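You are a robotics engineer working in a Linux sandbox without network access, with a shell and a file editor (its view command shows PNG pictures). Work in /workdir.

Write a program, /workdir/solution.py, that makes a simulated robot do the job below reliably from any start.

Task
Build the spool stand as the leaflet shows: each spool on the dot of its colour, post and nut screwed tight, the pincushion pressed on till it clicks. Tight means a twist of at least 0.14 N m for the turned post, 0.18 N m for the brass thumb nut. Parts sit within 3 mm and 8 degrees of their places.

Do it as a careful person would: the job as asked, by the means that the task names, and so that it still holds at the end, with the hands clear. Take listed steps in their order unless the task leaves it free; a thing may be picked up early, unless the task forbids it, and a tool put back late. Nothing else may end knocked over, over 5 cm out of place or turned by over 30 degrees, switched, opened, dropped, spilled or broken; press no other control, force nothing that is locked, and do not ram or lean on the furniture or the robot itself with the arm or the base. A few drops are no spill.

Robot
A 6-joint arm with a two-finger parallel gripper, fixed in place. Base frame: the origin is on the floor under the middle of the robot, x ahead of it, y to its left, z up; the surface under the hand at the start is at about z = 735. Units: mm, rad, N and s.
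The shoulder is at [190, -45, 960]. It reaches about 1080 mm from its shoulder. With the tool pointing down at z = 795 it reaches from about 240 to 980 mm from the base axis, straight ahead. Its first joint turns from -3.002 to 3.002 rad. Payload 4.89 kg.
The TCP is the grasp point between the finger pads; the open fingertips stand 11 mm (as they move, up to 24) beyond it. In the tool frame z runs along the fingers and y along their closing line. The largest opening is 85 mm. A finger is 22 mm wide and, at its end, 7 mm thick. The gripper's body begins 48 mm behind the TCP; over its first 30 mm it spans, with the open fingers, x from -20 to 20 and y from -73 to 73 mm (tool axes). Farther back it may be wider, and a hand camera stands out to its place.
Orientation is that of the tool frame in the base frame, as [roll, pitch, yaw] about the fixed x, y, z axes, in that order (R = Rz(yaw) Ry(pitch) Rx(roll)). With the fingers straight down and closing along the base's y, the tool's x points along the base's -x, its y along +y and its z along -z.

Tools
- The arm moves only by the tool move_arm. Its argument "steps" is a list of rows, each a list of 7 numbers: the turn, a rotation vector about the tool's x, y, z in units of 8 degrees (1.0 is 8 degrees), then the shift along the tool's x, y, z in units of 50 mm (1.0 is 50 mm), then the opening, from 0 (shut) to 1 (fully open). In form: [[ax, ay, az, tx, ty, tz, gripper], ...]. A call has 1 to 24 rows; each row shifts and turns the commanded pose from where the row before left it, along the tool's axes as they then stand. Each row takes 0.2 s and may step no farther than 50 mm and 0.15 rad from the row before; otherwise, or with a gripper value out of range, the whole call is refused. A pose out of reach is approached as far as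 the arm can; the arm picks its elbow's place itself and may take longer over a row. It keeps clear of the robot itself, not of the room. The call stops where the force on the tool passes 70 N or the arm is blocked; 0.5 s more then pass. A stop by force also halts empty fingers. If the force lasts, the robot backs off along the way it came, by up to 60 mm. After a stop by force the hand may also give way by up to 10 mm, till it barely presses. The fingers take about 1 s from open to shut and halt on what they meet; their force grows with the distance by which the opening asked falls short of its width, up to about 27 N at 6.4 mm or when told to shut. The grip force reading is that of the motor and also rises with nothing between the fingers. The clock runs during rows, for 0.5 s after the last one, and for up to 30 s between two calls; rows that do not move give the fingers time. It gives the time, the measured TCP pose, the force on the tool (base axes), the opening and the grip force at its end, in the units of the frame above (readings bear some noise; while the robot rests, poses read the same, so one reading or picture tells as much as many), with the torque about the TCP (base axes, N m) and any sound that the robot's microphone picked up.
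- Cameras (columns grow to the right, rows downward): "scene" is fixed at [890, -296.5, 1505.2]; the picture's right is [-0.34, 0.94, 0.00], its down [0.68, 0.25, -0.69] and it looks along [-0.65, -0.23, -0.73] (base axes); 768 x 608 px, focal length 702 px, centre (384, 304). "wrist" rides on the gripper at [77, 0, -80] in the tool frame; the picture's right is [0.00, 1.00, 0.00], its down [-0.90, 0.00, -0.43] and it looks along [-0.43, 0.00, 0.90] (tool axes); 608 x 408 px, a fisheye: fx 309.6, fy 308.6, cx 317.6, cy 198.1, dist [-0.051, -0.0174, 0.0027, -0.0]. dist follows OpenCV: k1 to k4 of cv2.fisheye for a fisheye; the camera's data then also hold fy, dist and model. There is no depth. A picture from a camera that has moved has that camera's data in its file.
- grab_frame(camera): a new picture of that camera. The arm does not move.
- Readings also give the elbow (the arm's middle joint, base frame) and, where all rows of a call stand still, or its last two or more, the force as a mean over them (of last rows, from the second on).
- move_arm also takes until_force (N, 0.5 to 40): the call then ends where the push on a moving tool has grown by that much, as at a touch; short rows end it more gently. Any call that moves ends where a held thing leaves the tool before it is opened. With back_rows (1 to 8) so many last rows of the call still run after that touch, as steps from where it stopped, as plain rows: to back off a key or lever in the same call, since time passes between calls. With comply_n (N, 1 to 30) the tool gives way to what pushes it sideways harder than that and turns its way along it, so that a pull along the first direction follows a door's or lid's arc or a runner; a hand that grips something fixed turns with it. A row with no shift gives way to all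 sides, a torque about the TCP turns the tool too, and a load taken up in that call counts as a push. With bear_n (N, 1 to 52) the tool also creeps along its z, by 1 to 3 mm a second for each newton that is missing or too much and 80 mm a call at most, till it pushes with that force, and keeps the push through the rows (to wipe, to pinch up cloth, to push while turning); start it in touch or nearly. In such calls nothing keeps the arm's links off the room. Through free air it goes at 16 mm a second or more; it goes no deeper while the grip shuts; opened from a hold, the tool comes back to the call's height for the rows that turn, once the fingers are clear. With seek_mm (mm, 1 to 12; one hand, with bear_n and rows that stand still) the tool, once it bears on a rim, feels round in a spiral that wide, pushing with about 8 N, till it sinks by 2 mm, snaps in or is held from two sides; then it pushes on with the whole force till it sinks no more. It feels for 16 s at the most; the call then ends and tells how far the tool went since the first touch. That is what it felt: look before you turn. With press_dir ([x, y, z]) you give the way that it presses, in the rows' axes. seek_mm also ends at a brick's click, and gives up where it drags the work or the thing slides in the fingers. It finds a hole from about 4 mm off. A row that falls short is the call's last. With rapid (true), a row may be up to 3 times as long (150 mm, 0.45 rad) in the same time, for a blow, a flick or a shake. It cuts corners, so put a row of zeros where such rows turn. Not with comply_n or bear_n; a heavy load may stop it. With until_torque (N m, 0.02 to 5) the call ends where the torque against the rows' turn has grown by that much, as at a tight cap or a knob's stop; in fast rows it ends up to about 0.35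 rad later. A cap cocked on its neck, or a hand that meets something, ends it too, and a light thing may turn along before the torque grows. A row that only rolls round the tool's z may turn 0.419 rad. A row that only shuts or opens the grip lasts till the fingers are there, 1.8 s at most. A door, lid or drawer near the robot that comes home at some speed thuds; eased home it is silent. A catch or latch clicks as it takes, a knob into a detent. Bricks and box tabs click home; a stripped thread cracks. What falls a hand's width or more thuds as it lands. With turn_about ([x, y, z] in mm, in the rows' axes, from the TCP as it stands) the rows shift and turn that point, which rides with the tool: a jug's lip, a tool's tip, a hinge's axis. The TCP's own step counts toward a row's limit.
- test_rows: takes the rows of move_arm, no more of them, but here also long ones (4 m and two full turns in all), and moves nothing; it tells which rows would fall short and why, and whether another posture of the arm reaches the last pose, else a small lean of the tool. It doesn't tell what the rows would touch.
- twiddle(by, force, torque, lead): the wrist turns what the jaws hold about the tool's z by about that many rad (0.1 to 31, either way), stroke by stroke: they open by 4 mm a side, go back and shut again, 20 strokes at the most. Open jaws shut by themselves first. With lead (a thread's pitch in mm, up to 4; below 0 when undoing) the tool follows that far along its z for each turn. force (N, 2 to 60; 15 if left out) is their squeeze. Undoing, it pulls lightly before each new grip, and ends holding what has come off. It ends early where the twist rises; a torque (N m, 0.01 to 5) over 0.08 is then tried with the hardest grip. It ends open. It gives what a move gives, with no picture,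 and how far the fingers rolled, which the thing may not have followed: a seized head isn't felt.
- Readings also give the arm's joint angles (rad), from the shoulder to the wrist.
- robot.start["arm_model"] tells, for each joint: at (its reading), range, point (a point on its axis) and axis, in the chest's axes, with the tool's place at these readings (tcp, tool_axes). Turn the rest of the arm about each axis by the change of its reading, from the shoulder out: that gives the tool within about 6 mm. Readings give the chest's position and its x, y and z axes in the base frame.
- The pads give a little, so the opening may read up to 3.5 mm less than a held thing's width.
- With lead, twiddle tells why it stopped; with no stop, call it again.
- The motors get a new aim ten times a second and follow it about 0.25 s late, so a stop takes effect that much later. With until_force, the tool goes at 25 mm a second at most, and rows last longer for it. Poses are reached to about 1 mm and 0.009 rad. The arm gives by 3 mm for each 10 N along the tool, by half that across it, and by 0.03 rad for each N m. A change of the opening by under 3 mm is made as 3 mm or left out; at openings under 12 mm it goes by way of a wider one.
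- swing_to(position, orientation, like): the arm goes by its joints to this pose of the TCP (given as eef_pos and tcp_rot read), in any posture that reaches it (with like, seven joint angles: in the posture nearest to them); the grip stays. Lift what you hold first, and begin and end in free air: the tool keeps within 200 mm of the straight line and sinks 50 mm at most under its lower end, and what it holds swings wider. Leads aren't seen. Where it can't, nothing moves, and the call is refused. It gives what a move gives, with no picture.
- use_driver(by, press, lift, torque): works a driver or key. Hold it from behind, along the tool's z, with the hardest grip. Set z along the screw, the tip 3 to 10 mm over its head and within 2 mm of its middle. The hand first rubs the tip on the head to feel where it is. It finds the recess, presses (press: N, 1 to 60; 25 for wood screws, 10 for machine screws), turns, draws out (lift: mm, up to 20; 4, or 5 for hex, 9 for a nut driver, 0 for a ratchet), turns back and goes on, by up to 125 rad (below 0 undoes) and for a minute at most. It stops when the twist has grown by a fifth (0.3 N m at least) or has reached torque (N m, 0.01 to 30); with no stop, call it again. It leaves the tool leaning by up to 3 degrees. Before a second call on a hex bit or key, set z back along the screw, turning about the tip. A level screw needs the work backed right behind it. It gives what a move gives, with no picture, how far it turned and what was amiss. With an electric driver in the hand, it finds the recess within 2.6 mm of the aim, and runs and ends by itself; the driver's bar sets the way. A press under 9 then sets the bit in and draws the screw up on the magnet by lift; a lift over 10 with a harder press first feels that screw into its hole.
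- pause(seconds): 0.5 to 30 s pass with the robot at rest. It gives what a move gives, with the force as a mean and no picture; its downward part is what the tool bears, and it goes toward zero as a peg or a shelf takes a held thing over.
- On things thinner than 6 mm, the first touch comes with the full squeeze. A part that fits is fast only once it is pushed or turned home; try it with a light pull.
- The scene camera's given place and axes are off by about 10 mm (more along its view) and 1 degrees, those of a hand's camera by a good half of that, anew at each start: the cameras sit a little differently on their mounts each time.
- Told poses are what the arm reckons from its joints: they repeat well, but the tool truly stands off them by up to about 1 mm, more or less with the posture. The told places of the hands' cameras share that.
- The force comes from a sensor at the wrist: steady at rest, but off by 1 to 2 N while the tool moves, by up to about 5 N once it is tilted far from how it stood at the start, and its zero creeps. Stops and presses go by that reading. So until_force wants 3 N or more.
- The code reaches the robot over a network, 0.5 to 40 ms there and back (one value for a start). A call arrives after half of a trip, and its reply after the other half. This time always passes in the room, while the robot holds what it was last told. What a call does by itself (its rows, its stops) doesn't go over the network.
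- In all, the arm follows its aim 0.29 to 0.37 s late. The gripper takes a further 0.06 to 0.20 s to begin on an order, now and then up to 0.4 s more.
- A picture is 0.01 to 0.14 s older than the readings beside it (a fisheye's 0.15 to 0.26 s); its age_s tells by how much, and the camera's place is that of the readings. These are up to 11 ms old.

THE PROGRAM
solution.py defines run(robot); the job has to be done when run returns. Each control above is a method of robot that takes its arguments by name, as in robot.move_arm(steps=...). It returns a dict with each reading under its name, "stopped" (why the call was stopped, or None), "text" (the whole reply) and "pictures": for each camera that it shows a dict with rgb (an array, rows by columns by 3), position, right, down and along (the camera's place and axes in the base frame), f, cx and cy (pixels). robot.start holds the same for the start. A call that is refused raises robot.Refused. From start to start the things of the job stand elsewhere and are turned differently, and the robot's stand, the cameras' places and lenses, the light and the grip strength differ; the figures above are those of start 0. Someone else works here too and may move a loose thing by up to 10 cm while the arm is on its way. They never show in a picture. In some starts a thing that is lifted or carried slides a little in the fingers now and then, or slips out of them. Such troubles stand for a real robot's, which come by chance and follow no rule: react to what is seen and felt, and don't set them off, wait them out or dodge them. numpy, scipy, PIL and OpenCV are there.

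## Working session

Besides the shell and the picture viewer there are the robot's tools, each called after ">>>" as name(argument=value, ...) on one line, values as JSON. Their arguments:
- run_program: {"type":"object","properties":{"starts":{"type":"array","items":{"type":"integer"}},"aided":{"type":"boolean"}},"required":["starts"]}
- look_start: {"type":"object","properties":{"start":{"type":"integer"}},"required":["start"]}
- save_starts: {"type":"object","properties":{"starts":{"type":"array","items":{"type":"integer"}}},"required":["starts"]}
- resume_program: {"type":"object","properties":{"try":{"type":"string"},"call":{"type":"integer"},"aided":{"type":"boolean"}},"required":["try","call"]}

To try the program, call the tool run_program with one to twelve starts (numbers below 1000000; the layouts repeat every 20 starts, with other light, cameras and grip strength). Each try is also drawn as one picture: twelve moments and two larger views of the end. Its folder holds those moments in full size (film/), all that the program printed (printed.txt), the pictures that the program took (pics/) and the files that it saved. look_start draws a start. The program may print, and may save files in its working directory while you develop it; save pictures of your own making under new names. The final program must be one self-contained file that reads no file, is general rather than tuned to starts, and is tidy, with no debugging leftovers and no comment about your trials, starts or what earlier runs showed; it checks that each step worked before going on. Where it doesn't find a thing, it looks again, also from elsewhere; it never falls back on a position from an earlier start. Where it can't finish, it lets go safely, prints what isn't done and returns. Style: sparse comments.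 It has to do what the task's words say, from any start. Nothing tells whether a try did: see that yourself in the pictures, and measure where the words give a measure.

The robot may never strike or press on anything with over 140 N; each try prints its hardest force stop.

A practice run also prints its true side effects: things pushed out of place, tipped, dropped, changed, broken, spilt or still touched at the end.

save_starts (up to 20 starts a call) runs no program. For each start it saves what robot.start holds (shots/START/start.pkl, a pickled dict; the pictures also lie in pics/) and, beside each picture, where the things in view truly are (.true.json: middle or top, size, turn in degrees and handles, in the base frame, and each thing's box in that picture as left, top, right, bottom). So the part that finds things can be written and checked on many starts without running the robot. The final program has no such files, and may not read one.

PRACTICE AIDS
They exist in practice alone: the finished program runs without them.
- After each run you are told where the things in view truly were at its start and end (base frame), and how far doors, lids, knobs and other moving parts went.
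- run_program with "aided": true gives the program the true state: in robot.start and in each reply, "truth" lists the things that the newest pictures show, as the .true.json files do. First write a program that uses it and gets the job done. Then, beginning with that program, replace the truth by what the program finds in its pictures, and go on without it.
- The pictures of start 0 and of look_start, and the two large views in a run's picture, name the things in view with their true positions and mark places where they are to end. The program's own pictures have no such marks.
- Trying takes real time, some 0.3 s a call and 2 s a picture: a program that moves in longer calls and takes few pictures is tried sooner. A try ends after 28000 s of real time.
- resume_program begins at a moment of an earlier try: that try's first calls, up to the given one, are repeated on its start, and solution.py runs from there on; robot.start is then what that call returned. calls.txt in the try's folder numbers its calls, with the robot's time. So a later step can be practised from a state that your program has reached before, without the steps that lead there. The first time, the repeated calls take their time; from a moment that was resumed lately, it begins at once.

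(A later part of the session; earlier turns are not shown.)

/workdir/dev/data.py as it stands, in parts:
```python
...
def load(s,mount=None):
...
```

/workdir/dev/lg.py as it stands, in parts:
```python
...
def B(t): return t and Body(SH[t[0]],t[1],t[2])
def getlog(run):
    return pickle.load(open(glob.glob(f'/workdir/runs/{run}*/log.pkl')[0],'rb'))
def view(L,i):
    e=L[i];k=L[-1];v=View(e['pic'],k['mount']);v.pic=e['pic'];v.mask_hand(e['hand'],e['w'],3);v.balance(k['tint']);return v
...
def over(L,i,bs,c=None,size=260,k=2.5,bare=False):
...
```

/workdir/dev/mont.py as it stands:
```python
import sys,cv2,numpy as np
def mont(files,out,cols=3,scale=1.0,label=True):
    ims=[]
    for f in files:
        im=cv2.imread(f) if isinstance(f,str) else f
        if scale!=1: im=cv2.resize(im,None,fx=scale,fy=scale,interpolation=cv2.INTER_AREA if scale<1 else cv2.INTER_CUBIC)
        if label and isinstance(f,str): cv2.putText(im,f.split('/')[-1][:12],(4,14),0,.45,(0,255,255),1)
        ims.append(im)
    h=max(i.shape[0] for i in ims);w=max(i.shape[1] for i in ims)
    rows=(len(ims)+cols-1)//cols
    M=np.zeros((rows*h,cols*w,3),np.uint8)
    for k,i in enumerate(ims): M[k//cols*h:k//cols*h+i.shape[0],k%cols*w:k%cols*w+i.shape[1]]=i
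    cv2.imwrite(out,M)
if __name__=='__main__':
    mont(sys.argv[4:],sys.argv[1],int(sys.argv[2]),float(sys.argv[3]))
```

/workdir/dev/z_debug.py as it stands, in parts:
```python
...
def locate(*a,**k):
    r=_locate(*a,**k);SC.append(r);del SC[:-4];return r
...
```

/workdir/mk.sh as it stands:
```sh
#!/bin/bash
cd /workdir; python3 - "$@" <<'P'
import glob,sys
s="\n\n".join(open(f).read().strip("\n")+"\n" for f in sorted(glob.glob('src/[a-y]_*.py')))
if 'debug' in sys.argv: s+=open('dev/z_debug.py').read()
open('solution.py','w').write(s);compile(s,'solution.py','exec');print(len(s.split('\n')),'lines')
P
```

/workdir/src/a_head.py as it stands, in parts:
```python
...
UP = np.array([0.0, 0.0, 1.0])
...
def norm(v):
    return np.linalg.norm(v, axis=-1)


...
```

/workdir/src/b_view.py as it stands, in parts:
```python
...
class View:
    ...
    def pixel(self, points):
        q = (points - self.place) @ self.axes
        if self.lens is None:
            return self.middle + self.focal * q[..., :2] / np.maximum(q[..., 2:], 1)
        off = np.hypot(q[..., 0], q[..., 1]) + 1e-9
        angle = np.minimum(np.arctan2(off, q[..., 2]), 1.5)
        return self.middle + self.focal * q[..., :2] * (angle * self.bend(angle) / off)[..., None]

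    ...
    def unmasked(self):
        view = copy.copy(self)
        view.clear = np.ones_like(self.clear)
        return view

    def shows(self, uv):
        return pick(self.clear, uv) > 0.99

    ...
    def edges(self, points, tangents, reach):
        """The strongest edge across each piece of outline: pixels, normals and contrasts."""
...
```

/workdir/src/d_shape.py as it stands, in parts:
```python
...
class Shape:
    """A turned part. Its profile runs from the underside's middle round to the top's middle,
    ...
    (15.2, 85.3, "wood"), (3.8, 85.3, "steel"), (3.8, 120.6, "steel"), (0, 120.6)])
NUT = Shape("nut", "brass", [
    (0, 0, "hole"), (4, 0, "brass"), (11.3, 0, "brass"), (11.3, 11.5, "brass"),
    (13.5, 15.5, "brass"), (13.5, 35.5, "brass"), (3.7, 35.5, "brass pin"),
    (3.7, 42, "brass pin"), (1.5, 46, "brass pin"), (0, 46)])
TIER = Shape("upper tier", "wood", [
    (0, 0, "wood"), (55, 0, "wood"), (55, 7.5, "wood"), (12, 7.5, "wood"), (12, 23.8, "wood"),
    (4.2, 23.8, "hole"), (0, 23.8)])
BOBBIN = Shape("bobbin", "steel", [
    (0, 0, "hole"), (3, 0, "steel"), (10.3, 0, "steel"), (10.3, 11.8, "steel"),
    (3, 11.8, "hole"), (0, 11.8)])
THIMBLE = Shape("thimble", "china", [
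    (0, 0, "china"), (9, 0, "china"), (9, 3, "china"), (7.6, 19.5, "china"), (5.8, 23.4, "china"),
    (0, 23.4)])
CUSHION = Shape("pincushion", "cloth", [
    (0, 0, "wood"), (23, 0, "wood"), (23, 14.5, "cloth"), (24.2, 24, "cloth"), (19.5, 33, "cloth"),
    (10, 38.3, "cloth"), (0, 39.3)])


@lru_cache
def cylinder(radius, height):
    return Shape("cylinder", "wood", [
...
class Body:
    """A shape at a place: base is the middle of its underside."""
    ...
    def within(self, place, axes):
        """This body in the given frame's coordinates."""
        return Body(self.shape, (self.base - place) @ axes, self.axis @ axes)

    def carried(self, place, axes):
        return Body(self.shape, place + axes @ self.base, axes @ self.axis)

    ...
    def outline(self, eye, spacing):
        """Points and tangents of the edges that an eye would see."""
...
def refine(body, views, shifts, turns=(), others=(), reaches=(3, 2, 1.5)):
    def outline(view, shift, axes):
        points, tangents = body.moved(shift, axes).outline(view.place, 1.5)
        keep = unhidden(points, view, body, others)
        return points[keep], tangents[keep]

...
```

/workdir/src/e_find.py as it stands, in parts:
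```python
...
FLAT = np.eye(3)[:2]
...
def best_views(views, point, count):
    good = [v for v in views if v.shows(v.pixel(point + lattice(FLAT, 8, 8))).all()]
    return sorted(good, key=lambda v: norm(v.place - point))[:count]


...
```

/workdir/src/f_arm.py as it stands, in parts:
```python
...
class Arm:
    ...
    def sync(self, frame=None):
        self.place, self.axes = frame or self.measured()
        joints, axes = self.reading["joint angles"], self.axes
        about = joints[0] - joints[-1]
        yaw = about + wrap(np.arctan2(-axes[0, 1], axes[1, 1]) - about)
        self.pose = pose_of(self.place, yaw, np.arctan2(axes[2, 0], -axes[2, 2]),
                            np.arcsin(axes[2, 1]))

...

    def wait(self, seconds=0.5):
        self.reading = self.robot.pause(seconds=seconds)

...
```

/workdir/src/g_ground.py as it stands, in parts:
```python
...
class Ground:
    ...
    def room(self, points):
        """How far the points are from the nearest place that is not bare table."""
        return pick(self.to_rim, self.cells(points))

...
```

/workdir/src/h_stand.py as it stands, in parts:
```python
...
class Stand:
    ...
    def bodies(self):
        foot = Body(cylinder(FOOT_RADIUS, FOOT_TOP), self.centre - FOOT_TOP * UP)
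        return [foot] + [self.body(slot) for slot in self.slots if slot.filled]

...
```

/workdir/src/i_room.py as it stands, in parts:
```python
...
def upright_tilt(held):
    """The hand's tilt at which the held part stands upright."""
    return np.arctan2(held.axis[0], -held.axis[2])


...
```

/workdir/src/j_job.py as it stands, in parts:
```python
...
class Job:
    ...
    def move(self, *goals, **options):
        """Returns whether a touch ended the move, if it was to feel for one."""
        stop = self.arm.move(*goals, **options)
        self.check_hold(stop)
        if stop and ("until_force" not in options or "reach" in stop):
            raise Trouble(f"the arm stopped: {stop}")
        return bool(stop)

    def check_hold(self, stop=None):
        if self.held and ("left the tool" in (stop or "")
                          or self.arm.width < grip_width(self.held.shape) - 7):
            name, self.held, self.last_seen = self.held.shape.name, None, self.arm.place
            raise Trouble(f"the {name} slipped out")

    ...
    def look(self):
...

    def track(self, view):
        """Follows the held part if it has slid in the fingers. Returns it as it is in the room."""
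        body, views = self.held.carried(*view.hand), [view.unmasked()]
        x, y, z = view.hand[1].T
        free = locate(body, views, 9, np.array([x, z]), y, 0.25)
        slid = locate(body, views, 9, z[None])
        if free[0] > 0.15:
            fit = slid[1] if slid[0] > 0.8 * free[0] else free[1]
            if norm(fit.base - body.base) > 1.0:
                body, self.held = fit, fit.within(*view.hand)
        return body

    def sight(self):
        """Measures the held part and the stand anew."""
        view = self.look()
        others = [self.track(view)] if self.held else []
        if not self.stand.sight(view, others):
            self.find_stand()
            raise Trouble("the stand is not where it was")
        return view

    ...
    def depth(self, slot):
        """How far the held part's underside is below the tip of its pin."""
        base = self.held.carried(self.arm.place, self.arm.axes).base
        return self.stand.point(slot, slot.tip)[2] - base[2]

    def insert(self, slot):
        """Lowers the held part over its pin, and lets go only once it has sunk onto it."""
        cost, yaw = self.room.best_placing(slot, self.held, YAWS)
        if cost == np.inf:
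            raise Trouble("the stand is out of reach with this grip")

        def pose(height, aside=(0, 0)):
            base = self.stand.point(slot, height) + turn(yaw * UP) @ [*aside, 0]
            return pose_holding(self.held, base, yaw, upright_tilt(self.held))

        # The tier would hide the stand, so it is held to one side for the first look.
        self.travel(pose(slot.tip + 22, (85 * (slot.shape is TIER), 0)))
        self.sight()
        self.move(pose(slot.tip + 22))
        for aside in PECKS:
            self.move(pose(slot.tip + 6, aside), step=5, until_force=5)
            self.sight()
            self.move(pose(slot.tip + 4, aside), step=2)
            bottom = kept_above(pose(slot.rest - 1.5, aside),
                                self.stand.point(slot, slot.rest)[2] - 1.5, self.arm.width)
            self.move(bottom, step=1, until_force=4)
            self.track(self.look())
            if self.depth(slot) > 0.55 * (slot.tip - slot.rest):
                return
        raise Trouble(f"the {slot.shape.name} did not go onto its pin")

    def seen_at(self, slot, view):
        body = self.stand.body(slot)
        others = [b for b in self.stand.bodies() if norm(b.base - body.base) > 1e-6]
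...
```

View /workdir/dev/a.png

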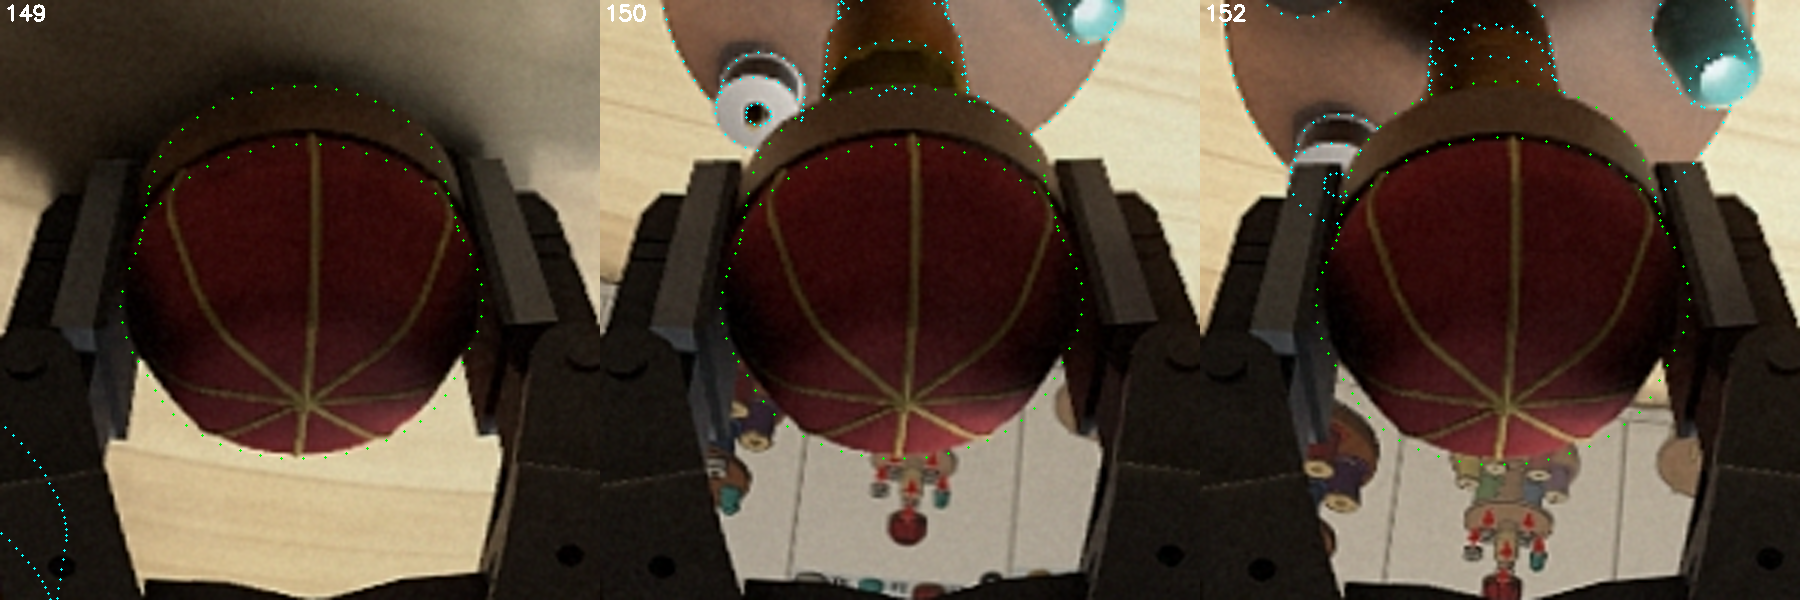

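```bash
cd /workdir && grep -E "track" runs/020_start4/printed.txt | head -90; cat dev/data.py
```

```text
[90s p14]   track free 0.47 [-0.1 -0.  -0.1] 1deg slid 0.49 0.0   err[-0.7 -0.3 -0.5] tilt1
[94s p15]   track free 0.31 [-4.4  0.   5.2] 11deg slid 0.36 0.1   err[-0.7 -0.2 -1.4] tilt0
[99s p16]   track free 0.28 [ 0.2 -0.  -0.4] 2deg slid 0.29 0.0   err[-0.3  0.  -1.3] tilt0
[298s p25]   track free 0.53 [-1.8  0.   1.7] 0deg slid 0.52 0.0   err[ 0.  -1.1 -0.5] tilt0
[302s p26]   track free 0.57 [-2.  -0.   1.9] 1deg slid 0.55 0.0   err[-0.1 -0.2 -0.8] tilt0
[313s p27]   track free 0.56 [-0.6 -0.   0.4] 2deg slid 0.54 -0.1   err[ 0.  -0.5 -0.6] tilt0
[334s p31]   track free 0.66 [-2.1  0.   5.5] 0deg slid 0.62 3.4 CHANGED  err[-0.  -0.2 -1.1] tilt2
[338s p32]   track free 0.67 [-1.5  0.   1.6] 1deg slid 0.63 -0.1   err[-0.7 -0.4 -0.6] tilt1
[349s p33]   track free 0.55 [-2. -0.  2.] 0deg slid 0.52 -0.2   err[-0.2 -0.7 -0.6] tilt1
[371s p37]   track free 0.59 [-1.5 -0.  -2.6] 1deg slid 0.57 -3.8 CHANGED  err[-0.5 -0.  -1. ] tilt0
[374s p38]   track free 0.58 [-0.4  0.   0.1] 1deg slid 0.57 -0.2   err[-0.3 -0.8 -1.2] tilt0
[385s p39]   track free 0.57 [-1.4 -0.   1. ] 0deg slid 0.55 -0.2   err[ 0.4  0.  -1. ] tilt0
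[412s p43]   track free 0.65 [-2.3 -0.   2.3] 1deg slid 0.60 -0.0   err[-0.3 -1.1 -0.1] tilt0
[415s p44]   track free 0.62 [-1.3  0.   1.4] 2deg slid 0.58 -0.0   err[-0.9 -0.9 -0.6] tilt0
[426s p45]   track free 0.62 [-2.3 -0.   2.2] 1deg slid 0.58 -0.1   err[-0.5 -0.3 -0.4] tilt0
[449s p49]   track free 0.66 [-0.3  0.   1. ] 2deg slid 0.67 0.8   err[-1.9 -0.6 -0.6] tilt0
[452s p50]   track free 0.64 [ 1.2  0.  -0.3] 1deg slid 0.66 0.8   err[-1.7 -0.8 -0.2] tilt0
[463s p51]   track free 0.63 [ 1.1 -0.  -0.2] 1deg slid 0.63 0.8   err[-1.4 -0.1 -0.5] tilt0
[485s p55]   track free 0.56 [-0.9  0.   1.4] 1deg slid 0.54 0.3   err[-1.1 -0.8 -0.5] tilt0
[488s p56]   track free 0.55 [-0.2  0.   0.9] 1deg slid 0.55 0.4   err[-0.9 -1.  -0.8] tilt0
[499s p57]   track free 0.51 [ 0.7 -0.  -0.2] 1deg slid 0.51 0.4   err[-0.9 -1.1 -0.8] tilt0
[520s p61]   track free 0.51 [-0.3 -0.   0.6] 0deg slid 0.51 0.5   err[-0.5 -0.5 -1.2] tilt0
[524s p62]   track free 0.54 [-0.1 -0.   0.7] 0deg slid 0.54 0.6   err[-0.  -0.9 -1.1] tilt0
[536s p63]   track free 0.26 [-1.1 -0.   0.8] 1deg slid 0.23 -0.0   err[-0.4 -0.7 -1.6] tilt0
[578s p70]   track free 0.55 [ 1.2  0.  -0.3] 2deg slid 0.55 0.8   err[-0.8 -0.3  0.7] tilt1
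[581s p71]   track free 0.51 [ 1.3  0.  -0.3] 2deg slid 0.53 0.9   err[-0.8 -0.9 -0.1] tilt0
[585s p72]   track free 0.49 [ 1.4 -0.  -0.4] 3deg slid 0.52 0.9   err[-0.6 -0.9  0.2] tilt1
[587s p73]   track free 0.50 [ 1.2 -0.  -0.3] 2deg slid 0.52 0.8   err[-0.8 -1.   0.7] tilt0
[591s p74]   track free 0.46 [ 1.2 -0.  -0.1] 2deg slid 0.51 1.6 CHANGED  err[-0.2 -1.8 -0.9] tilt0
[593s p75]   track free 0.50 [ 0.9  0.  -1.5] 2deg slid 0.54 -0.0   err[-0.2 -2.2 -0.8] tilt0
[597s p76]   track free 0.51 [ 1.1 -0.  -1.7] 2deg slid 0.52 -0.1   err[-0.4 -1.7 -1.3] tilt0
[600s p77]   track free 0.50 [ 1.1  0.  -1.7] 2deg slid 0.53 0.1   err[-0.1 -2.3 -1.3] tilt0
[604s p78]   track free 0.48 [ 1.1 -0.  -1.6] 2deg slid 0.51 0.1   err[ 0.2 -1.9 -1.3] tilt0
[856s p86]   track free 0.51 [-1.2  0.   1.2] 1deg slid 0.50 -0.2   err[-0.8 -0.9 -0.2] tilt0
[859s p87]   track free 0.53 [-1.6  0.   1.6] 1deg slid 0.51 -0.1   err[-0.6 -0.5 -0.9] tilt0
[866s p88]   track free 0.52 [ 1.   0.  -1.2] 1deg slid 0.52 -0.1   err[-0.9 -1.  -0.4] tilt0
[887s p92]   track free 0.68 [-1.1 -0.   1. ] 2deg slid 0.68 -0.2   err[-0.6 -1.2 -0.5] tilt0
[891s p93]   track free 0.69 [-0.8 -0.   0.8] 1deg slid 0.69 -0.1   err[-0.1 -0.3 -0.8] tilt0
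[898s p94]   track free 0.56 [-4.5  0.   4.6] 4deg slid 0.54 -0.2   err[ 0.  -0.4 -0.5] tilt0
[919s p98]   track free 0.18 [ 10.7   0.  -10.8] 15deg slid 0.19 0.0   err[-0.2 -0.2 -0.4] tilt0
[922s p99]   track free 0.15 [-1.  -0.   1.1] 0deg slid 0.15 0.0   err[-0.3 -1.  -0.1] tilt0
[929s p100]   track free 0.28 [-5.9  0.   6.4] 4deg slid 0.22 -0.0   err[-0.5 -0.9 -0.4] tilt0
[957s p104]   track free 0.36 [-4.6  0.   4.7] 6deg slid 0.35 -0.0   err[-0.8 -0.1 -0.2] tilt0
[960s p105]   track free 0.49 [-4.8  0.   4.9] 7deg slid 0.47 -0.0   err[-0.9 -0.1 -0.8] tilt0
[968s p106]   track free 0.29 [-2.7  0.   8.9] 16deg slid 0.28 -0.1   err[-1.1 -0.6 -0.3] tilt0
[988s p110]   track free 0.57 [-7.7 -0.   7.6] 10deg slid 0.44 -2.1 CHANGED  err[-6.5 -2.1 -9.6] tilt1
[992s p111]   track free 0.56 [-2.3 -0.   3.1] 2deg slid 0.56 0.0   err[-7.9 -2.9 -8.4] tilt10
[1000s p112]   track free 0.55 [ 0.7 -0.  -0.9] 0deg slid 0.55 0.0   err[-7.9 -3.3 -8. ] tilt10
[1026s p118]   track free 0.47 [ 1.3 -0.  -1.4] 3deg slid 0.44 0.0   err[-1.3 -3.2 -0.4] tilt1
[1029s p119]   track free 0.47 [ 2.  -0.  -2.2] 2deg slid 0.44 -0.1   err[-1.2 -2.5 -0.7] tilt1
[1034s p120]   track free 0.49 [ 1.4 -0.  -1.5] 4deg slid 0.47 0.2   err[-1.2 -2.5 -0.2] tilt1
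[1036s p121]   track free 0.48 [ 1.7  0.  -1.8] 3deg slid 0.43 0.0   err[-1.3 -2.8 -0.1] tilt1
[1040s p122]   track free 0.49 [ 1.3  0.  -1.4] 3deg slid 0.45 0.1   err[-1.7 -2.4 -0.7] tilt0
[1043s p123]   track free 0.48 [ 1.8 -0.  -2.1] 4deg slid 0.42 -0.3   err[-1.4 -2.3 -1. ] tilt1
[1047s p124]   track free 0.49 [ 1.2  0.  -1.4] 2deg slid 0.45 0.2   err[-0.6 -2.4 -1.3] tilt0
[1049s p125]   track free 0.49 [ 1.4  0.  -1.6] 2deg slid 0.46 0.1   err[-1.2 -2.5 -0.2] tilt1
[1053s p126]   track free 0.48 [ 1.4 -0.  -1.5] 4deg slid 0.48 0.1   err[-0.5 -2.2 -1.1] tilt1
[1055s p127]   track free 0.46 [ 2.3  0.  -3.2] 2deg slid 0.45 -0.2   err[-1.1 -2.2 -0.2] tilt1
[1059s p128]   track free 0.50 [ 1.  -0.  -1.3] 2deg slid 0.47 0.1   err[-0.7 -2.4 -0.8] tilt0
[1061s p129]   track free 0.49 [ 1.1 -0.  -1.4] 2deg slid 0.45 -0.0   err[-0.8 -2.6 -0.4] tilt1
[1066s p130]   track free 0.48 [ 1.8  0.  -2.8] 1deg slid 0.44 0.1   err[-1.4 -3.2 -0.5] tilt1
[1068s p131]   track free 0.50 [ 1.4 -0.  -1.5] 3deg slid 0.48 0.2   err[-0.9 -2.5 -0.5] tilt0
[1072s p132]   track free 0.48 [ 1.5  0.  -1.7] 4deg slid 0.46 0.1   err[-1.5 -2.2 -1.1] tilt1
[1075s p133]   track free 0.46 [ 1.1 -0.  -1.3] 2deg slid 0.44 0.1   err[-0.6 -2.8 -0.5] tilt0
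[1078s p134]   track free 0.48 [ 2.2 -0.  -3.1] 2deg slid 0.43 0.2   err[-0.5 -2.3 -1. ] tilt0
[1083s p135]   track free 0.48 [ 2.3  0.  -3.7] 0deg slid 0.44 0.1   err[-0.7 -2.7 -1.2] tilt1
[1085s p136]   track free 0.48 [ 2.  -0.  -2.2] 3deg slid 0.43 0.0   err[-0.7 -2.2 -0.3] tilt1
[1090s p137]   track free 0.51 [ 1.5 -0.  -1.6] 3deg slid 0.48 -0.0   err[-0.9 -3.  -1. ] tilt1
[1092s p138]   track free 0.50 [ 1.5 -0.  -1.7] 4deg slid 0.45 0.1   err[-0.6 -2.8 -1.2] tilt1
[1096s p139]   track free 0.49 [ 2.1 -0.  -3.5] 0deg slid 0.44 0.0   err[-0.9 -3.1 -1.1] tilt0
[1098s p140]   track free 0.46 [ 2.2 -0.  -3.2] 2deg slid 0.43 0.1   err[-0.6 -2.3 -0.6] tilt0
[1102s p141]   track free 0.48 [ 1.9 -0.  -3.1] 1deg slid 0.46 0.2   err[-0.7 -2.9 -1.3] tilt1
[1104s p142]   track free 0.47 [ 2.  -0.  -3.4] 1deg slid 0.44 -0.1   err[-1.5 -2.5 -0.4] tilt1
[1109s p143]   track free 0.48 [ 2.  -0.  -3.1] 0deg slid 0.46 0.0   err[-0.8 -2.3 -0.5] tilt1
[1111s p144]   track free 0.47 [ 2.4  0.  -3.5] 3deg slid 0.44 -0.1   err[-1.  -2.8 -0.6] tilt0
[1116s p145]   track free 0.51 [ 1.2 -0.  -1.5] 3deg slid 0.48 -0.1   err[-0.7 -2.8 -0.8] tilt1
[1118s p146]   track free 0.50 [ 1.2 -0.  -1.5] 2deg slid 0.44 0.1   err[-0.7 -2.3 -0.9] tilt0
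[1122s p147]   track free 0.48 [ 1.7 -0.  -2.7] 1deg slid 0.45 0.1   err[-1.1 -2.7 -1.1] tilt0
[1147s p150]   track free 0.57 [ 2.8 -0.  -2.4] 1deg slid 0.40 2.5 CHANGED  err[-0.7  0.2  1.5] tilt0
[1151s p151]   track free 0.61 [-0.8  0.   0.3] 4deg slid 0.59 0.0   err[-0.3 -0.2  1.8] tilt2
[1156s p152]   track free 0.60 [-0.8  0.   0.3] 4deg slid 0.55 0.0   err[-0.5 -0.2  2.3] tilt1
[1158s p153]   track free 0.59 [-0.8  0.   0.4] 4deg slid 0.58 -0.0   err[-0.7 -0.4  1.7] tilt2
[1162s p154]   track free 0.61 [-0.8 -0.   0.4] 4deg slid 0.60 0.0   err[-0.1 -0.1  2.1] tilt1
[1164s p155]   track free 0.60 [-0.8 -0.   0.3] 4deg slid 0.59 0.0   err[-0.1 -0.5  2.2] tilt2
[1169s p156]   track free 0.56 [-0.8 -0.   0.3] 4deg slid 0.55 -0.0   err[-0.7 -0.7  2.1] tilt2
[1172s p157]   track free 0.61 [-0.8 -0.   0.4] 4deg slid 0.58 -0.0   err[-0.1 -0.3  1.7] tilt1
[1176s p158]   track free 0.60 [-0.7  0.   0.3] 4deg slid 0.59 -0.0   err[-0.7  0.   2. ] tilt1
[1178s p159]   track free 0.58 [-0.8 -0.   0.4] 4deg slid 0.57 0.0   err[-0.8 -0.2  1.7] tilt1
[1182s p160]   track free 0.62 [-0.8 -0.   0.3] 4deg slid 0.59 -0.0   err[-0.7 -0.6  1.8] tilt1
[1184s p161]   track free 0.58 [-0.8 -0.   0.4] 4deg slid 0.55 -0.0   err[-0.5 -0.4  1.8] tilt1
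import pickle,glob,json,time,os,sys
sys.path.insert(0,'/workdir/dev')
for f in sorted(glob.glob('/workdir/src/[a-y]_*.py')): exec(compile(open(f).read(),f,'exec'))
from mont import mont
np.set_printoptions(precision=2,suppress=True,linewidth=200)
def rpy2R(r): return turn([0,0,r[2]])@turn([0,r[1],0])@turn([r[0],0,0])
def raw(s):
    f=[g for g in glob.glob(f'/workdir/runs/01[789]_start{s}/log.pkl')][0]
    return pickle.load(open(f,'rb'))
def load(s,mount=None):
    log,T=raw(s);V=[]
    if mount is None: mount=np.load(f'/workdir/dev/cal{s}.npy')[4:]
    for tag,pic,r,pose in log:
        v=View(pic,mount);v.tag=tag;v.r=r;v.pose=pose;v.pic=pic
        v.w={'survey':0,'cal':85}.get(tag,44);v.mask_hand((pose[:3],hand_axes(*pose[3:])),v.w,3);V.append(v)
    if os.path.exists(f'/workdir/dev/cal{s}.npy'):
        tt=table_tint([v for v in V if v.tag=='cal'],np.load(f'/workdir/dev/cal{s}.npy')[:4])
        for v in V: v.balance(tt)
    return V,T
def bgr(v): return np.clip(v.raw[:,:,::-1],0,255).astype(np.uint8).copy()
def shape_of(n):
    for k,sh in (('turned post',POST),('thumb nut',NUT),('upper tier',TIER),('bobbin',BOBBIN),('thimble',THIMBLE),('pincushion',CUSHION)):
        if k in n: return sh
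    if 'wooden spool' in n: return SPOOLS[list(DOTS).index(n.split()[0])]
def draw(im,v,b,k=1,o=(0,0),col=(0,255,0)):
    P,_=b.outline(v.place,2)
    for p in (v.pixel(P)-o+.5)*k-.5: cv2.circle(im,(int(round(p[0])),int(round(p[1]))),0 if k<3 else 1,col,-1)
def crop(v,b,size=60,k=4,outline=True):
    c=v.pixel(b.middle).astype(int);o=c-size//2
    im=cv2.resize(cv2.getRectSubPix(v.pic['rgb'][:,:,::-1].copy(),(size,size),(float(o[0]+size/2-.5),float(o[1]+size/2-.5))),None,fx=k,fy=k,interpolation=cv2.INTER_CUBIC)
    if outline: draw(im,v,b,k,o)
    return im
def bodies(s):
    return [Body(shape_of(n),b,a) for n,b,a in pickle.load(open(f'/workdir/dev/b{s}.pkl','rb'))]
```

```bash
cd /workdir && cat > dev/t_held.py <<'E'
from lg import *
L=getlog(sys.argv[1]);ims=[]
for a in sys.argv[2:]:
    p,size=map(int,a.split(':'));i=p-1
    k=i
    while L[k]['held'] is not None and L[k-1]['held'] is not None: k-=1
    if L[k]['held'] is None: k+=1
    h=B(L[k]['held']).carried(*L[i]['hand'])
    ims.append(over(L,i,[h],size=size,k=600/size))
mont(ims,'/workdir/dev/a.png',3)
E
python3 dev/t_held.py 020 109:100 110:100 86:100 70:150 14:300 25:150
```

```text
(no output)
```

View /workdir/dev/a.png

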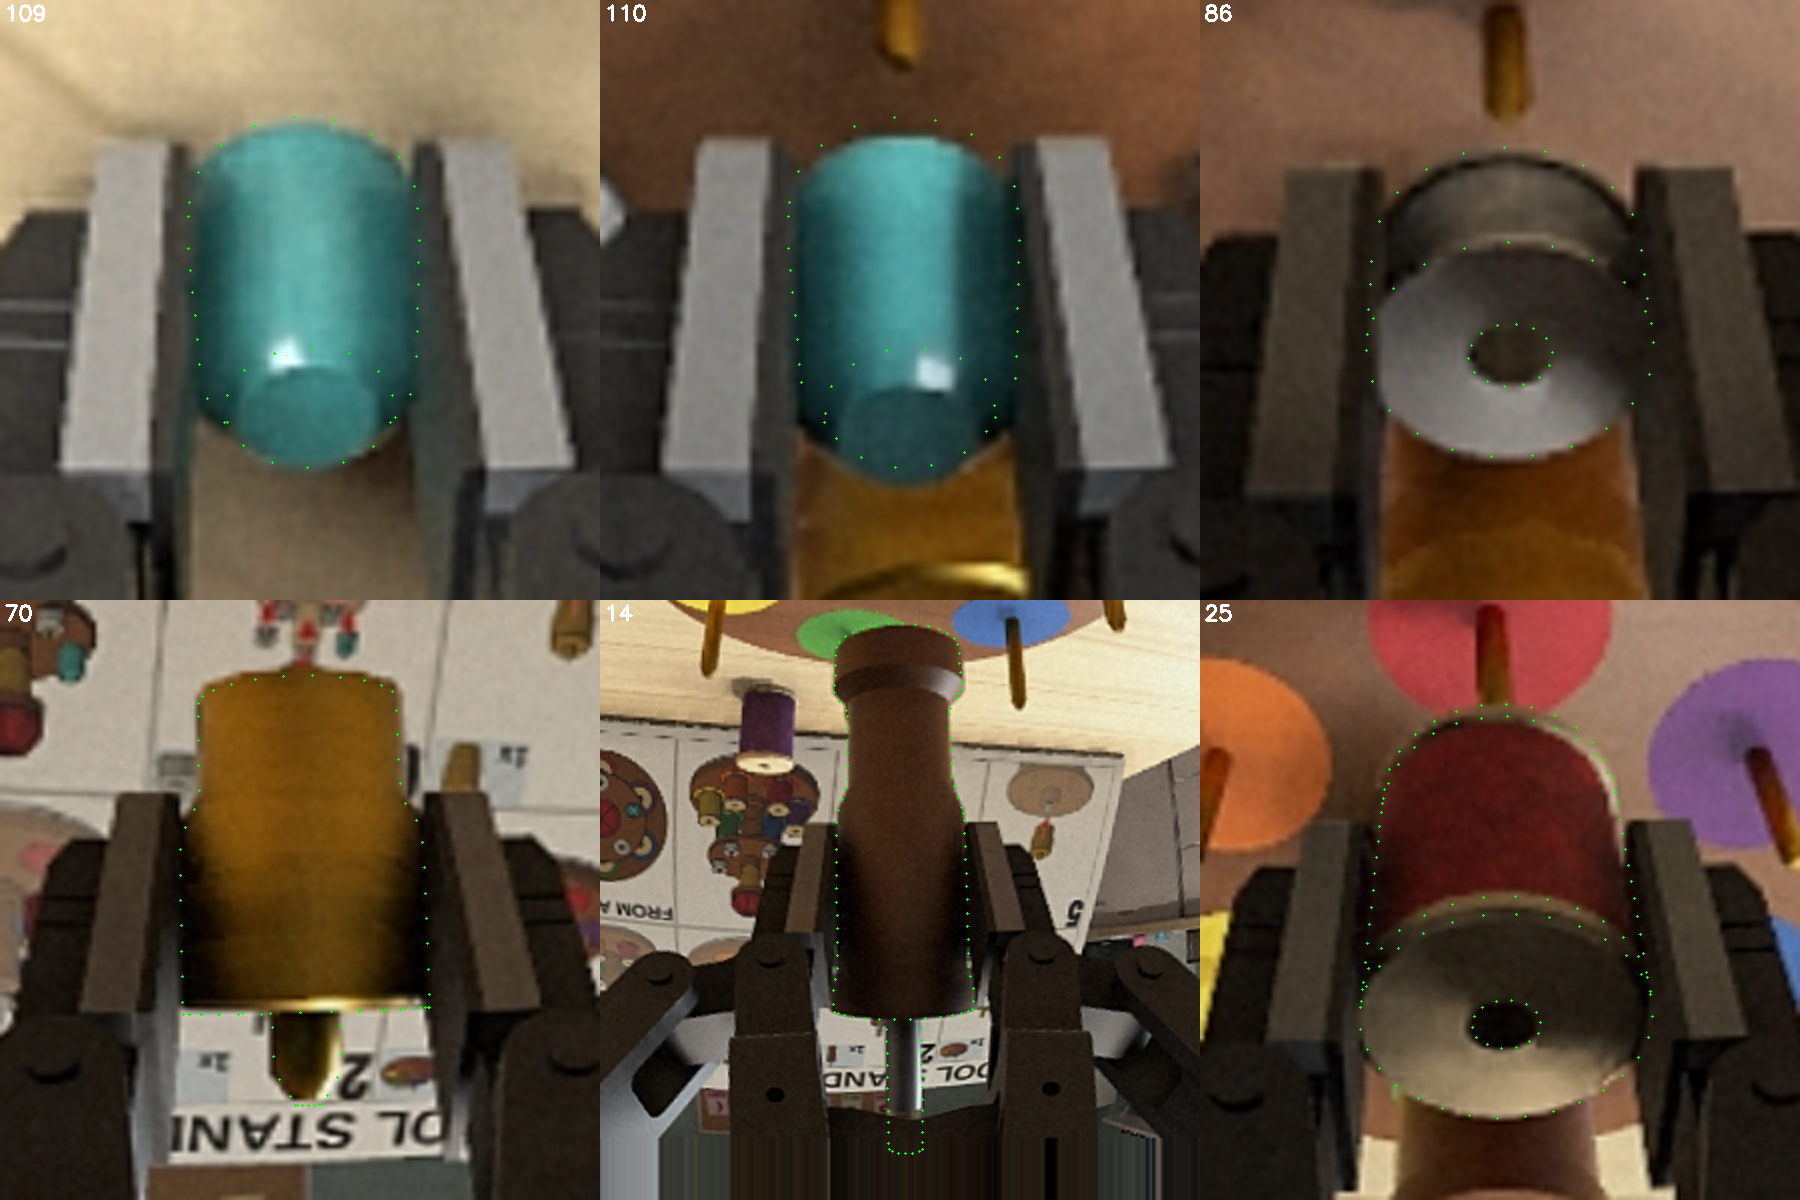

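```bash
cd /workdir && cat > dev/t_slide.py <<'E'
from lg import *
np.set_printoptions(precision=1,suppress=True,linewidth=200)
def truein(e,h):
    b=h.carried(*e['hand']);key=b.shape.name.split()[-1]
    c=[(norm(np.array(t['centre'])-b.middle),t) for t in e['truth'] or [] if key in t['name'] and 'leaflet' not in t['name']]
    if not c: return None,None
    t=min(c,key=lambda x:x[0])[1]
    return (np.array(t['centre'])-e['hand'][0])@e['hand'][1],t
def holds(L):
    i=1
    while i<len(L):
        if L[i]['held'] is not None and L[i-1]['held'] is None:
            j=i
            while j<len(L) and L[j]['held'] is not None: j+=1
            yield i-1,j
            i=j
        i+=1
if __name__=='__main__':
  for r in sys.argv[1:]:
    L=getlog(r)
    for a,b in holds(L):
        h=B(L[a+1]['held']);T=[truein(L[k],h) for k in range(a,min(b,a+5))]
        if T[0][0] is None: continue
        print(r,a+1,h.shape.name[:7],'t%.1f'%upright_tilt(h),'w',[L[k]['w'] for k in (a,a+1)],'err',h.middle-T[0][0],'|',*[(t[0]-T[0][0]) if t[0] is not None else None for t in T[1:]])
    print(T[0][1])
E
python3 dev/t_slide.py 020
```

```text
020 13 post t-0.8 w [29.9, 29.9] err [-0.3 -0.3  0. ] | [-0.6  0.4 -0.4] [-1.3  0.4 -1. ] [-1.3 -0.  -0.8]
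020 24 red spo t-0.0 w [29.7, 29.7] err [-0.6  0.2  0.6] | [0.6 0.2 0.1] [-0.4  0.3 -0.2] [-0.1  0.2  0. ]
020 30 orange  t-0.0 w [28.4, 28.4] err [-1.3  0.1  0.6] | [-1.3  0.3  2.9] [-1.9  0.6  3.3] [-1.3  0.8  3.4]
020 36 yellow  t-0.0 w [28.4, 28.4] err [-0.4 -1.1  0.6] | [-0.8 -1.4 -4.2] [-1.2 -0.8 -4.5] [-0.1 -0.8 -4.2]
020 42 green s t-0.0 w [29.9, 29.9] err [ 0.6 -0.1  0.6] | [-0.2 -0.9  0.4] [ 0.3 -1.3 -0. ] [ 0.6 -0.7  0.2]
020 48 blue sp t0.0 w [29.9, 29.9] err [-1.7  0.1  0.6] | [-0. -1.  0.] [-0.3 -1.1  0.4] [-0.4 -0.4  0.1]
020 54 purple  t0.0 w [29.3, 29.3] err [-1.5  0.8  0.6] | [-0.3  1.3  0.1] [-0.2  1.1 -0.3] [-0.2  1.  -0.2]
020 60 upper t t-0.0 w [23.1, 22.4] err [-1.3 -0.5  1.5] | [-1.   0.   0.3] [-0.5 -0.3  0.4] [-0.7  0.  -0.1]
020 69 nut t-0.8 w [27.9, 27.9] err [-1.6  0.9 -0.3] | [-1.1  1.7  0.1] [-1.2  1.9 -0.8] [-1.   1.7 -0.7] [-0.6  2.  -0.4]
020 85 bobbin t0.0 w [19.6, 19.6] err [-1.  -0.2  0.5] | [-0.1  0.6  0.4] [-0.5  0.4 -0.3] [0.  0.6 0.2]
020 91 bobbin t-0.0 w [20.5, 20.5] err [-1.  -0.6  0.5] | [-1.3  0.7  0. ] [-1.  -0.3 -0.3] [-0.9 -0.2  0. ]
020 97 bobbin t-0.0 w [20.5, 20.5] err [ 0.4 -0.5  0.5] | [ 0.1 -0.7  0.1] [-0.6 -0.3  0.4] [-0.7 -0.5  0.2]
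020 103 bobbin t0.0 w [20.5, 20.5] err [0.1 0.4 0.5] | [ 0.7 -0.2  0.3] [ 0.7 -0.3 -0.2] [ 0.5 -0.8  0.2]
020 109 thimble t0.0 w [17.6, 17.2] err [1.2 1.5 0.7] | [ 0.2  1.2 -1.3] [ 0.4  0.8 -1.3] [ 0.4  0.3 -1. ]
020 117 pincush t0.0 w [46.9, 46.9] err [-2.8 -0.8  0.8] | [-0.1  1.2  0.6] [-0.7  1.   0.3] [-0.7  1.   0.7] [-0.5  1.2  0.9]
020 149 pincush t-0.0 w [46.9, 46.9] err [-3.1 -0.1  0.8] | [-0.6  0.6  0.1] [-0.1  0.3  0.3] [-0.3  0.4  0.8] [-0.1  0.7  0.3]
{'name': 'pincushion top', 'centre': [501.0, -362.0, 755.0], 'size': [48.0, 48.0, 39.0], 'yaw': -33.0, 'tilt': 0, 'foot_top_z': [735.0, 774.0]}
```

```bash
cd /workdir && cat > dev/t_opt.py <<'E'
from lg import *
from t_slide import holds
def cases(shape):
    out=[]
    for s in range(20):
        V,T=load(s)
        for b in [b for b in bodies(s) if b.shape is shape][:1]:
            for v in best_views(V,b.middle,2):
                if norm(v.place-b.middle)<215: out.append((b,v,1))
    for r in RUNS:
        L=getlog(r)
        for a,e in holds(L):
            h=B(L[a+1]['held'])
            if h.shape is shape:
                for k in (a,): 
                    v=view(L,k);out.append((h.carried(*v.hand),v.unmasked(),4))
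    return out
def cost(sh,C):
    t=0;W=0
    for b,v,w in C:
        q=refine(Body(sh,b.base,b.axis),[v],FLAT,[UP]*bool(b.lying),reaches=(3,1.5))
        P,T=q.outline(v.place,1.0);uv=v.pixel(P);f,n,c=v.edges(P,T,2.5)
        r=np.abs(((f-uv)*n).sum(1));ok=v.shows(uv)
        good=np.clip(c/0.1,0,1)*np.exp(-r*r/2/0.6**2)
        t+=w*good[ok].mean();W+=w
    return t/W
RUNS=['020']
P={'c':(CUSHION,lambda p:[(0,0,'wood'),(p[0],0,'wood'),(p[0],p[1],'cloth'),(p[2],18,'cloth'),(p[3],24,'cloth'),(p[4],30,'cloth'),(p[5],35,'cloth'),(8,p[6],'cloth'),(0,p[6]+.8)],[23,12,23.5,23.5,21,16,38.3]),
't':(THIMBLE,lambda p:[(0,0,'china'),(p[0],0,'china'),(p[1],3,'china'),(p[2],p[3],'china'),(p[4],p[5],'china'),(0,p[5])],[8.8,8.8,7.6,19.5,4.8,23.4]),
'n':(NUT,lambda p:[(0,0,'hole'),(4,0,'brass'),(p[0],0,'brass'),(p[0],p[1],'brass'),(p[2],p[3],'brass'),(p[2],p[4],'brass'),(p[5],p[4],'brass pin'),(p[5],p[6],'brass pin'),(1.5,p[7],'brass pin'),(0,p[7])],[11.3,11.5,13.5,15.5,35.5,3.7,42,46]),
'u':(TIER,lambda p:[(0,0,'wood'),(p[0],0,'wood'),(p[0],p[1],'wood'),(p[2],p[1],'wood'),(p[2],p[3],'wood'),(p[4],p[3],'hole'),(0,p[3])],[55,7.5,12,23.8,4.2]),
'b':(BOBBIN,lambda p:[(0,0,'hole'),(3,0,'steel'),(p[0],0,'steel'),(p[0],p[1],'steel'),(p[2],p[1],'hole'),(0,p[1])],[10.3,11.8,3])}
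for k in sys.argv[1]:
    sh,f,p=P[k];p=np.array(p,float);C=cases(sh);mk=lambda p:Shape(sh.name,sh.main,f(p))
    best=cost(mk(p),C);print(sh.name,len(C),'old %.3f start %.3f'%(cost(sh,C),best),flush=True)
    for step in (.6,.6,.3,.2):
        for i in range(len(p)):
            for sg in (1,-1):
                imp=False
                while True:
                    q=p.copy();q[i]+=sg*step;c=cost(mk(q),C)
                    if c>best+.001: best,p,imp=c,q,True
                    else: break
                if imp: break
        print('  ',step,'%.3f'%best,p,flush=True)
E
export OMP_NUM_THREADS=1; (timeout 560 python3 dev/t_opt.py ctb > /tmp/o1 2>&1 &  timeout 560 python3 dev/t_opt.py nu > /tmp/o2 2>&1; wait); cat /tmp/o1 /tmp/o2
```

```text
pincushion 24 old 0.447 start 0.522
   0.6 0.619 [23.  11.4 24.1 23.5 20.4 16.6 38.9]
   0.6 0.619 [23.  11.4 24.1 23.5 20.4 16.6 38.9]
   0.3 0.624 [23.  11.7 24.1 23.5 20.4 16.6 38.9]
   0.2 0.626 [23.  11.7 24.1 23.5 20.2 16.6 38.9]
thimble 24 old 0.451 start 0.494
   0.6 0.609 [ 9.4  9.4  7.6 19.5  4.8 23.4]
   0.6 0.609 [ 9.4  9.4  7.6 19.5  4.8 23.4]
   0.3 0.638 [ 9.4  9.4  7.6 19.2  5.1 23.4]
   0.2 0.640 [ 9.4  9.6  7.6 19.2  5.1 23.4]
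bobbin 23 old 0.607 start 0.607
   0.6 0.607 [10.3 11.8  3. ]
   0.6 0.607 [10.3 11.8  3. ]
   0.3 0.623 [10.3 11.8  2.7]
   0.2 0.623 [10.3 11.8  2.7]
nut 19 old 0.576 start 0.576
   0.6 0.579 [11.3 11.5 13.5 14.9 35.5  3.7 42.  46. ]
   0.6 0.579 [11.3 11.5 13.5 14.9 35.5  3.7 42.  46. ]
   0.3 0.596 [11.6 11.8 13.5 14.9 35.8  3.7 42.  45.7]
   0.2 0.603 [11.6 11.6 13.5 14.9 35.8  3.7 42.2 45.7]
upper tier 14 old 0.585 start 0.585
   0.6 0.659 [55.   6.3 12.  23.8  4.2]
   0.6 0.659 [55.   6.3 12.  23.8  4.2]
   0.3 0.673 [55.   6.6 12.  23.8  4.5]
   0.2 0.684 [55.   6.6 11.8 23.8  4.3]
```

```bash
cd /workdir && python3 - <<'E'
import re
p='src/d_shape.py';s=open(p).read()
a=s.index('NUT = Shape');b=s.index('@lru_cache\ndef cylinder')
s=s[:a]+'''NUT = Shape("nut", "brass", [
    (0, 0, "hole"), (4, 0, "brass"), (11.6, 0, "brass"), (11.6, 11.6, "brass"),
    (13.5, 15, "brass"), (13.5, 35.8, "brass"), (3.7, 35.8, "brass pin"),
    (3.7, 42.2, "brass pin"), (1.5, 45.7, "brass pin"), (0, 45.7)])
TIER = Shape("upper tier", "wood", [
    (0, 0, "wood"), (55, 0, "wood"), (55, 6.6, "wood"), (11.8, 7.8, "wood"), (11.8, 23.8, "wood"),
    (4.3, 23.8, "hole"), (0, 23.8)])
BOBBIN = Shape("bobbin", "steel", [
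    (0, 0, "hole"), (2.8, 0, "steel"), (10.3, 0, "steel"), (10.3, 11.8, "steel"),
    (2.8, 11.8, "hole"), (0, 11.8)])
THIMBLE = Shape("thimble", "china", [
    (0, 0, "china"), (9.4, 0, "china"), (9.4, 3, "china"), (7.6, 19.2, "china"),
    (5.1, 23.4, "china"), (0, 23.4)])
CUSHION = Shape("pincushion", "cloth", [
    (0, 0, "wood"), (23, 0, "wood"), (23, 11.7, "cloth"), (24.1, 18, "cloth"), (23.5, 24, "cloth"),
    (20.3, 30, "cloth"), (16.6, 35, "cloth"), (8, 38.9, "cloth"), (0, 39.7)])


'''+s[b:]
open(p,'w').write(s)
p='src/j_job.py';s=open(p).read()
a=s.index('    def track(');b=s.index('    def sight(')
s=s[:a]+'''    def track(self, view):
        """Follows the held part if it has slid in the fingers. Returns it as it is in the room."""
        body, views = self.held.carried(*view.hand), [view.unmasked()]
        x, y, z = view.hand[1].T
        free = locate(body, views, 9, np.array([x, z]), y, 0.25)
        slid = locate(body, views, 9, z[None])
        score, fit = free if free[0] > max(1.8 * slid[0], 0.33) else slid
        if score > 0.15 and norm(fit.base - body.base) > 1.0:
            body, self.held = fit, fit.within(*view.hand)
        return body

'''+s[b:]
s=s.replace('''            self.move(bottom, step=1, until_force=4)
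            self.track(self.look())
            if self.depth(slot) > 0.55 * (slot.tip - slot.rest):
                return
''','''            self.move(bottom, step=1, until_force=4)
            if self.engaged(slot):
                return
            if slot.shape is CUSHION:
                self.check_hold(self.arm.feel_round())
                if self.engaged(slot):
                    return
''')
s=s.replace('''    def insert(self, slot):''','''    def engaged(self, slot):
        self.track(self.look())
        return self.depth(slot) > 0.55 * (slot.tip - slot.rest)

    def insert(self, slot):''')
open(p,'w').write(s)
p='src/f_arm.py';s=open(p).read()
s=s.replace('''    def wait(self''','''    def feel_round(self):
        """Bears down lightly and spirals till the held part sinks onto its pin."""
        self.reading = self.robot.move_arm(steps=[[0.0] * 7] * 2, bear_n=8, seek_mm=4)
        self.sync()
        return self.reading["stopped"]

    def wait(self''')
open(p,'w').write(s)
E
./mk.sh debug
```

```text
1638 lines
```

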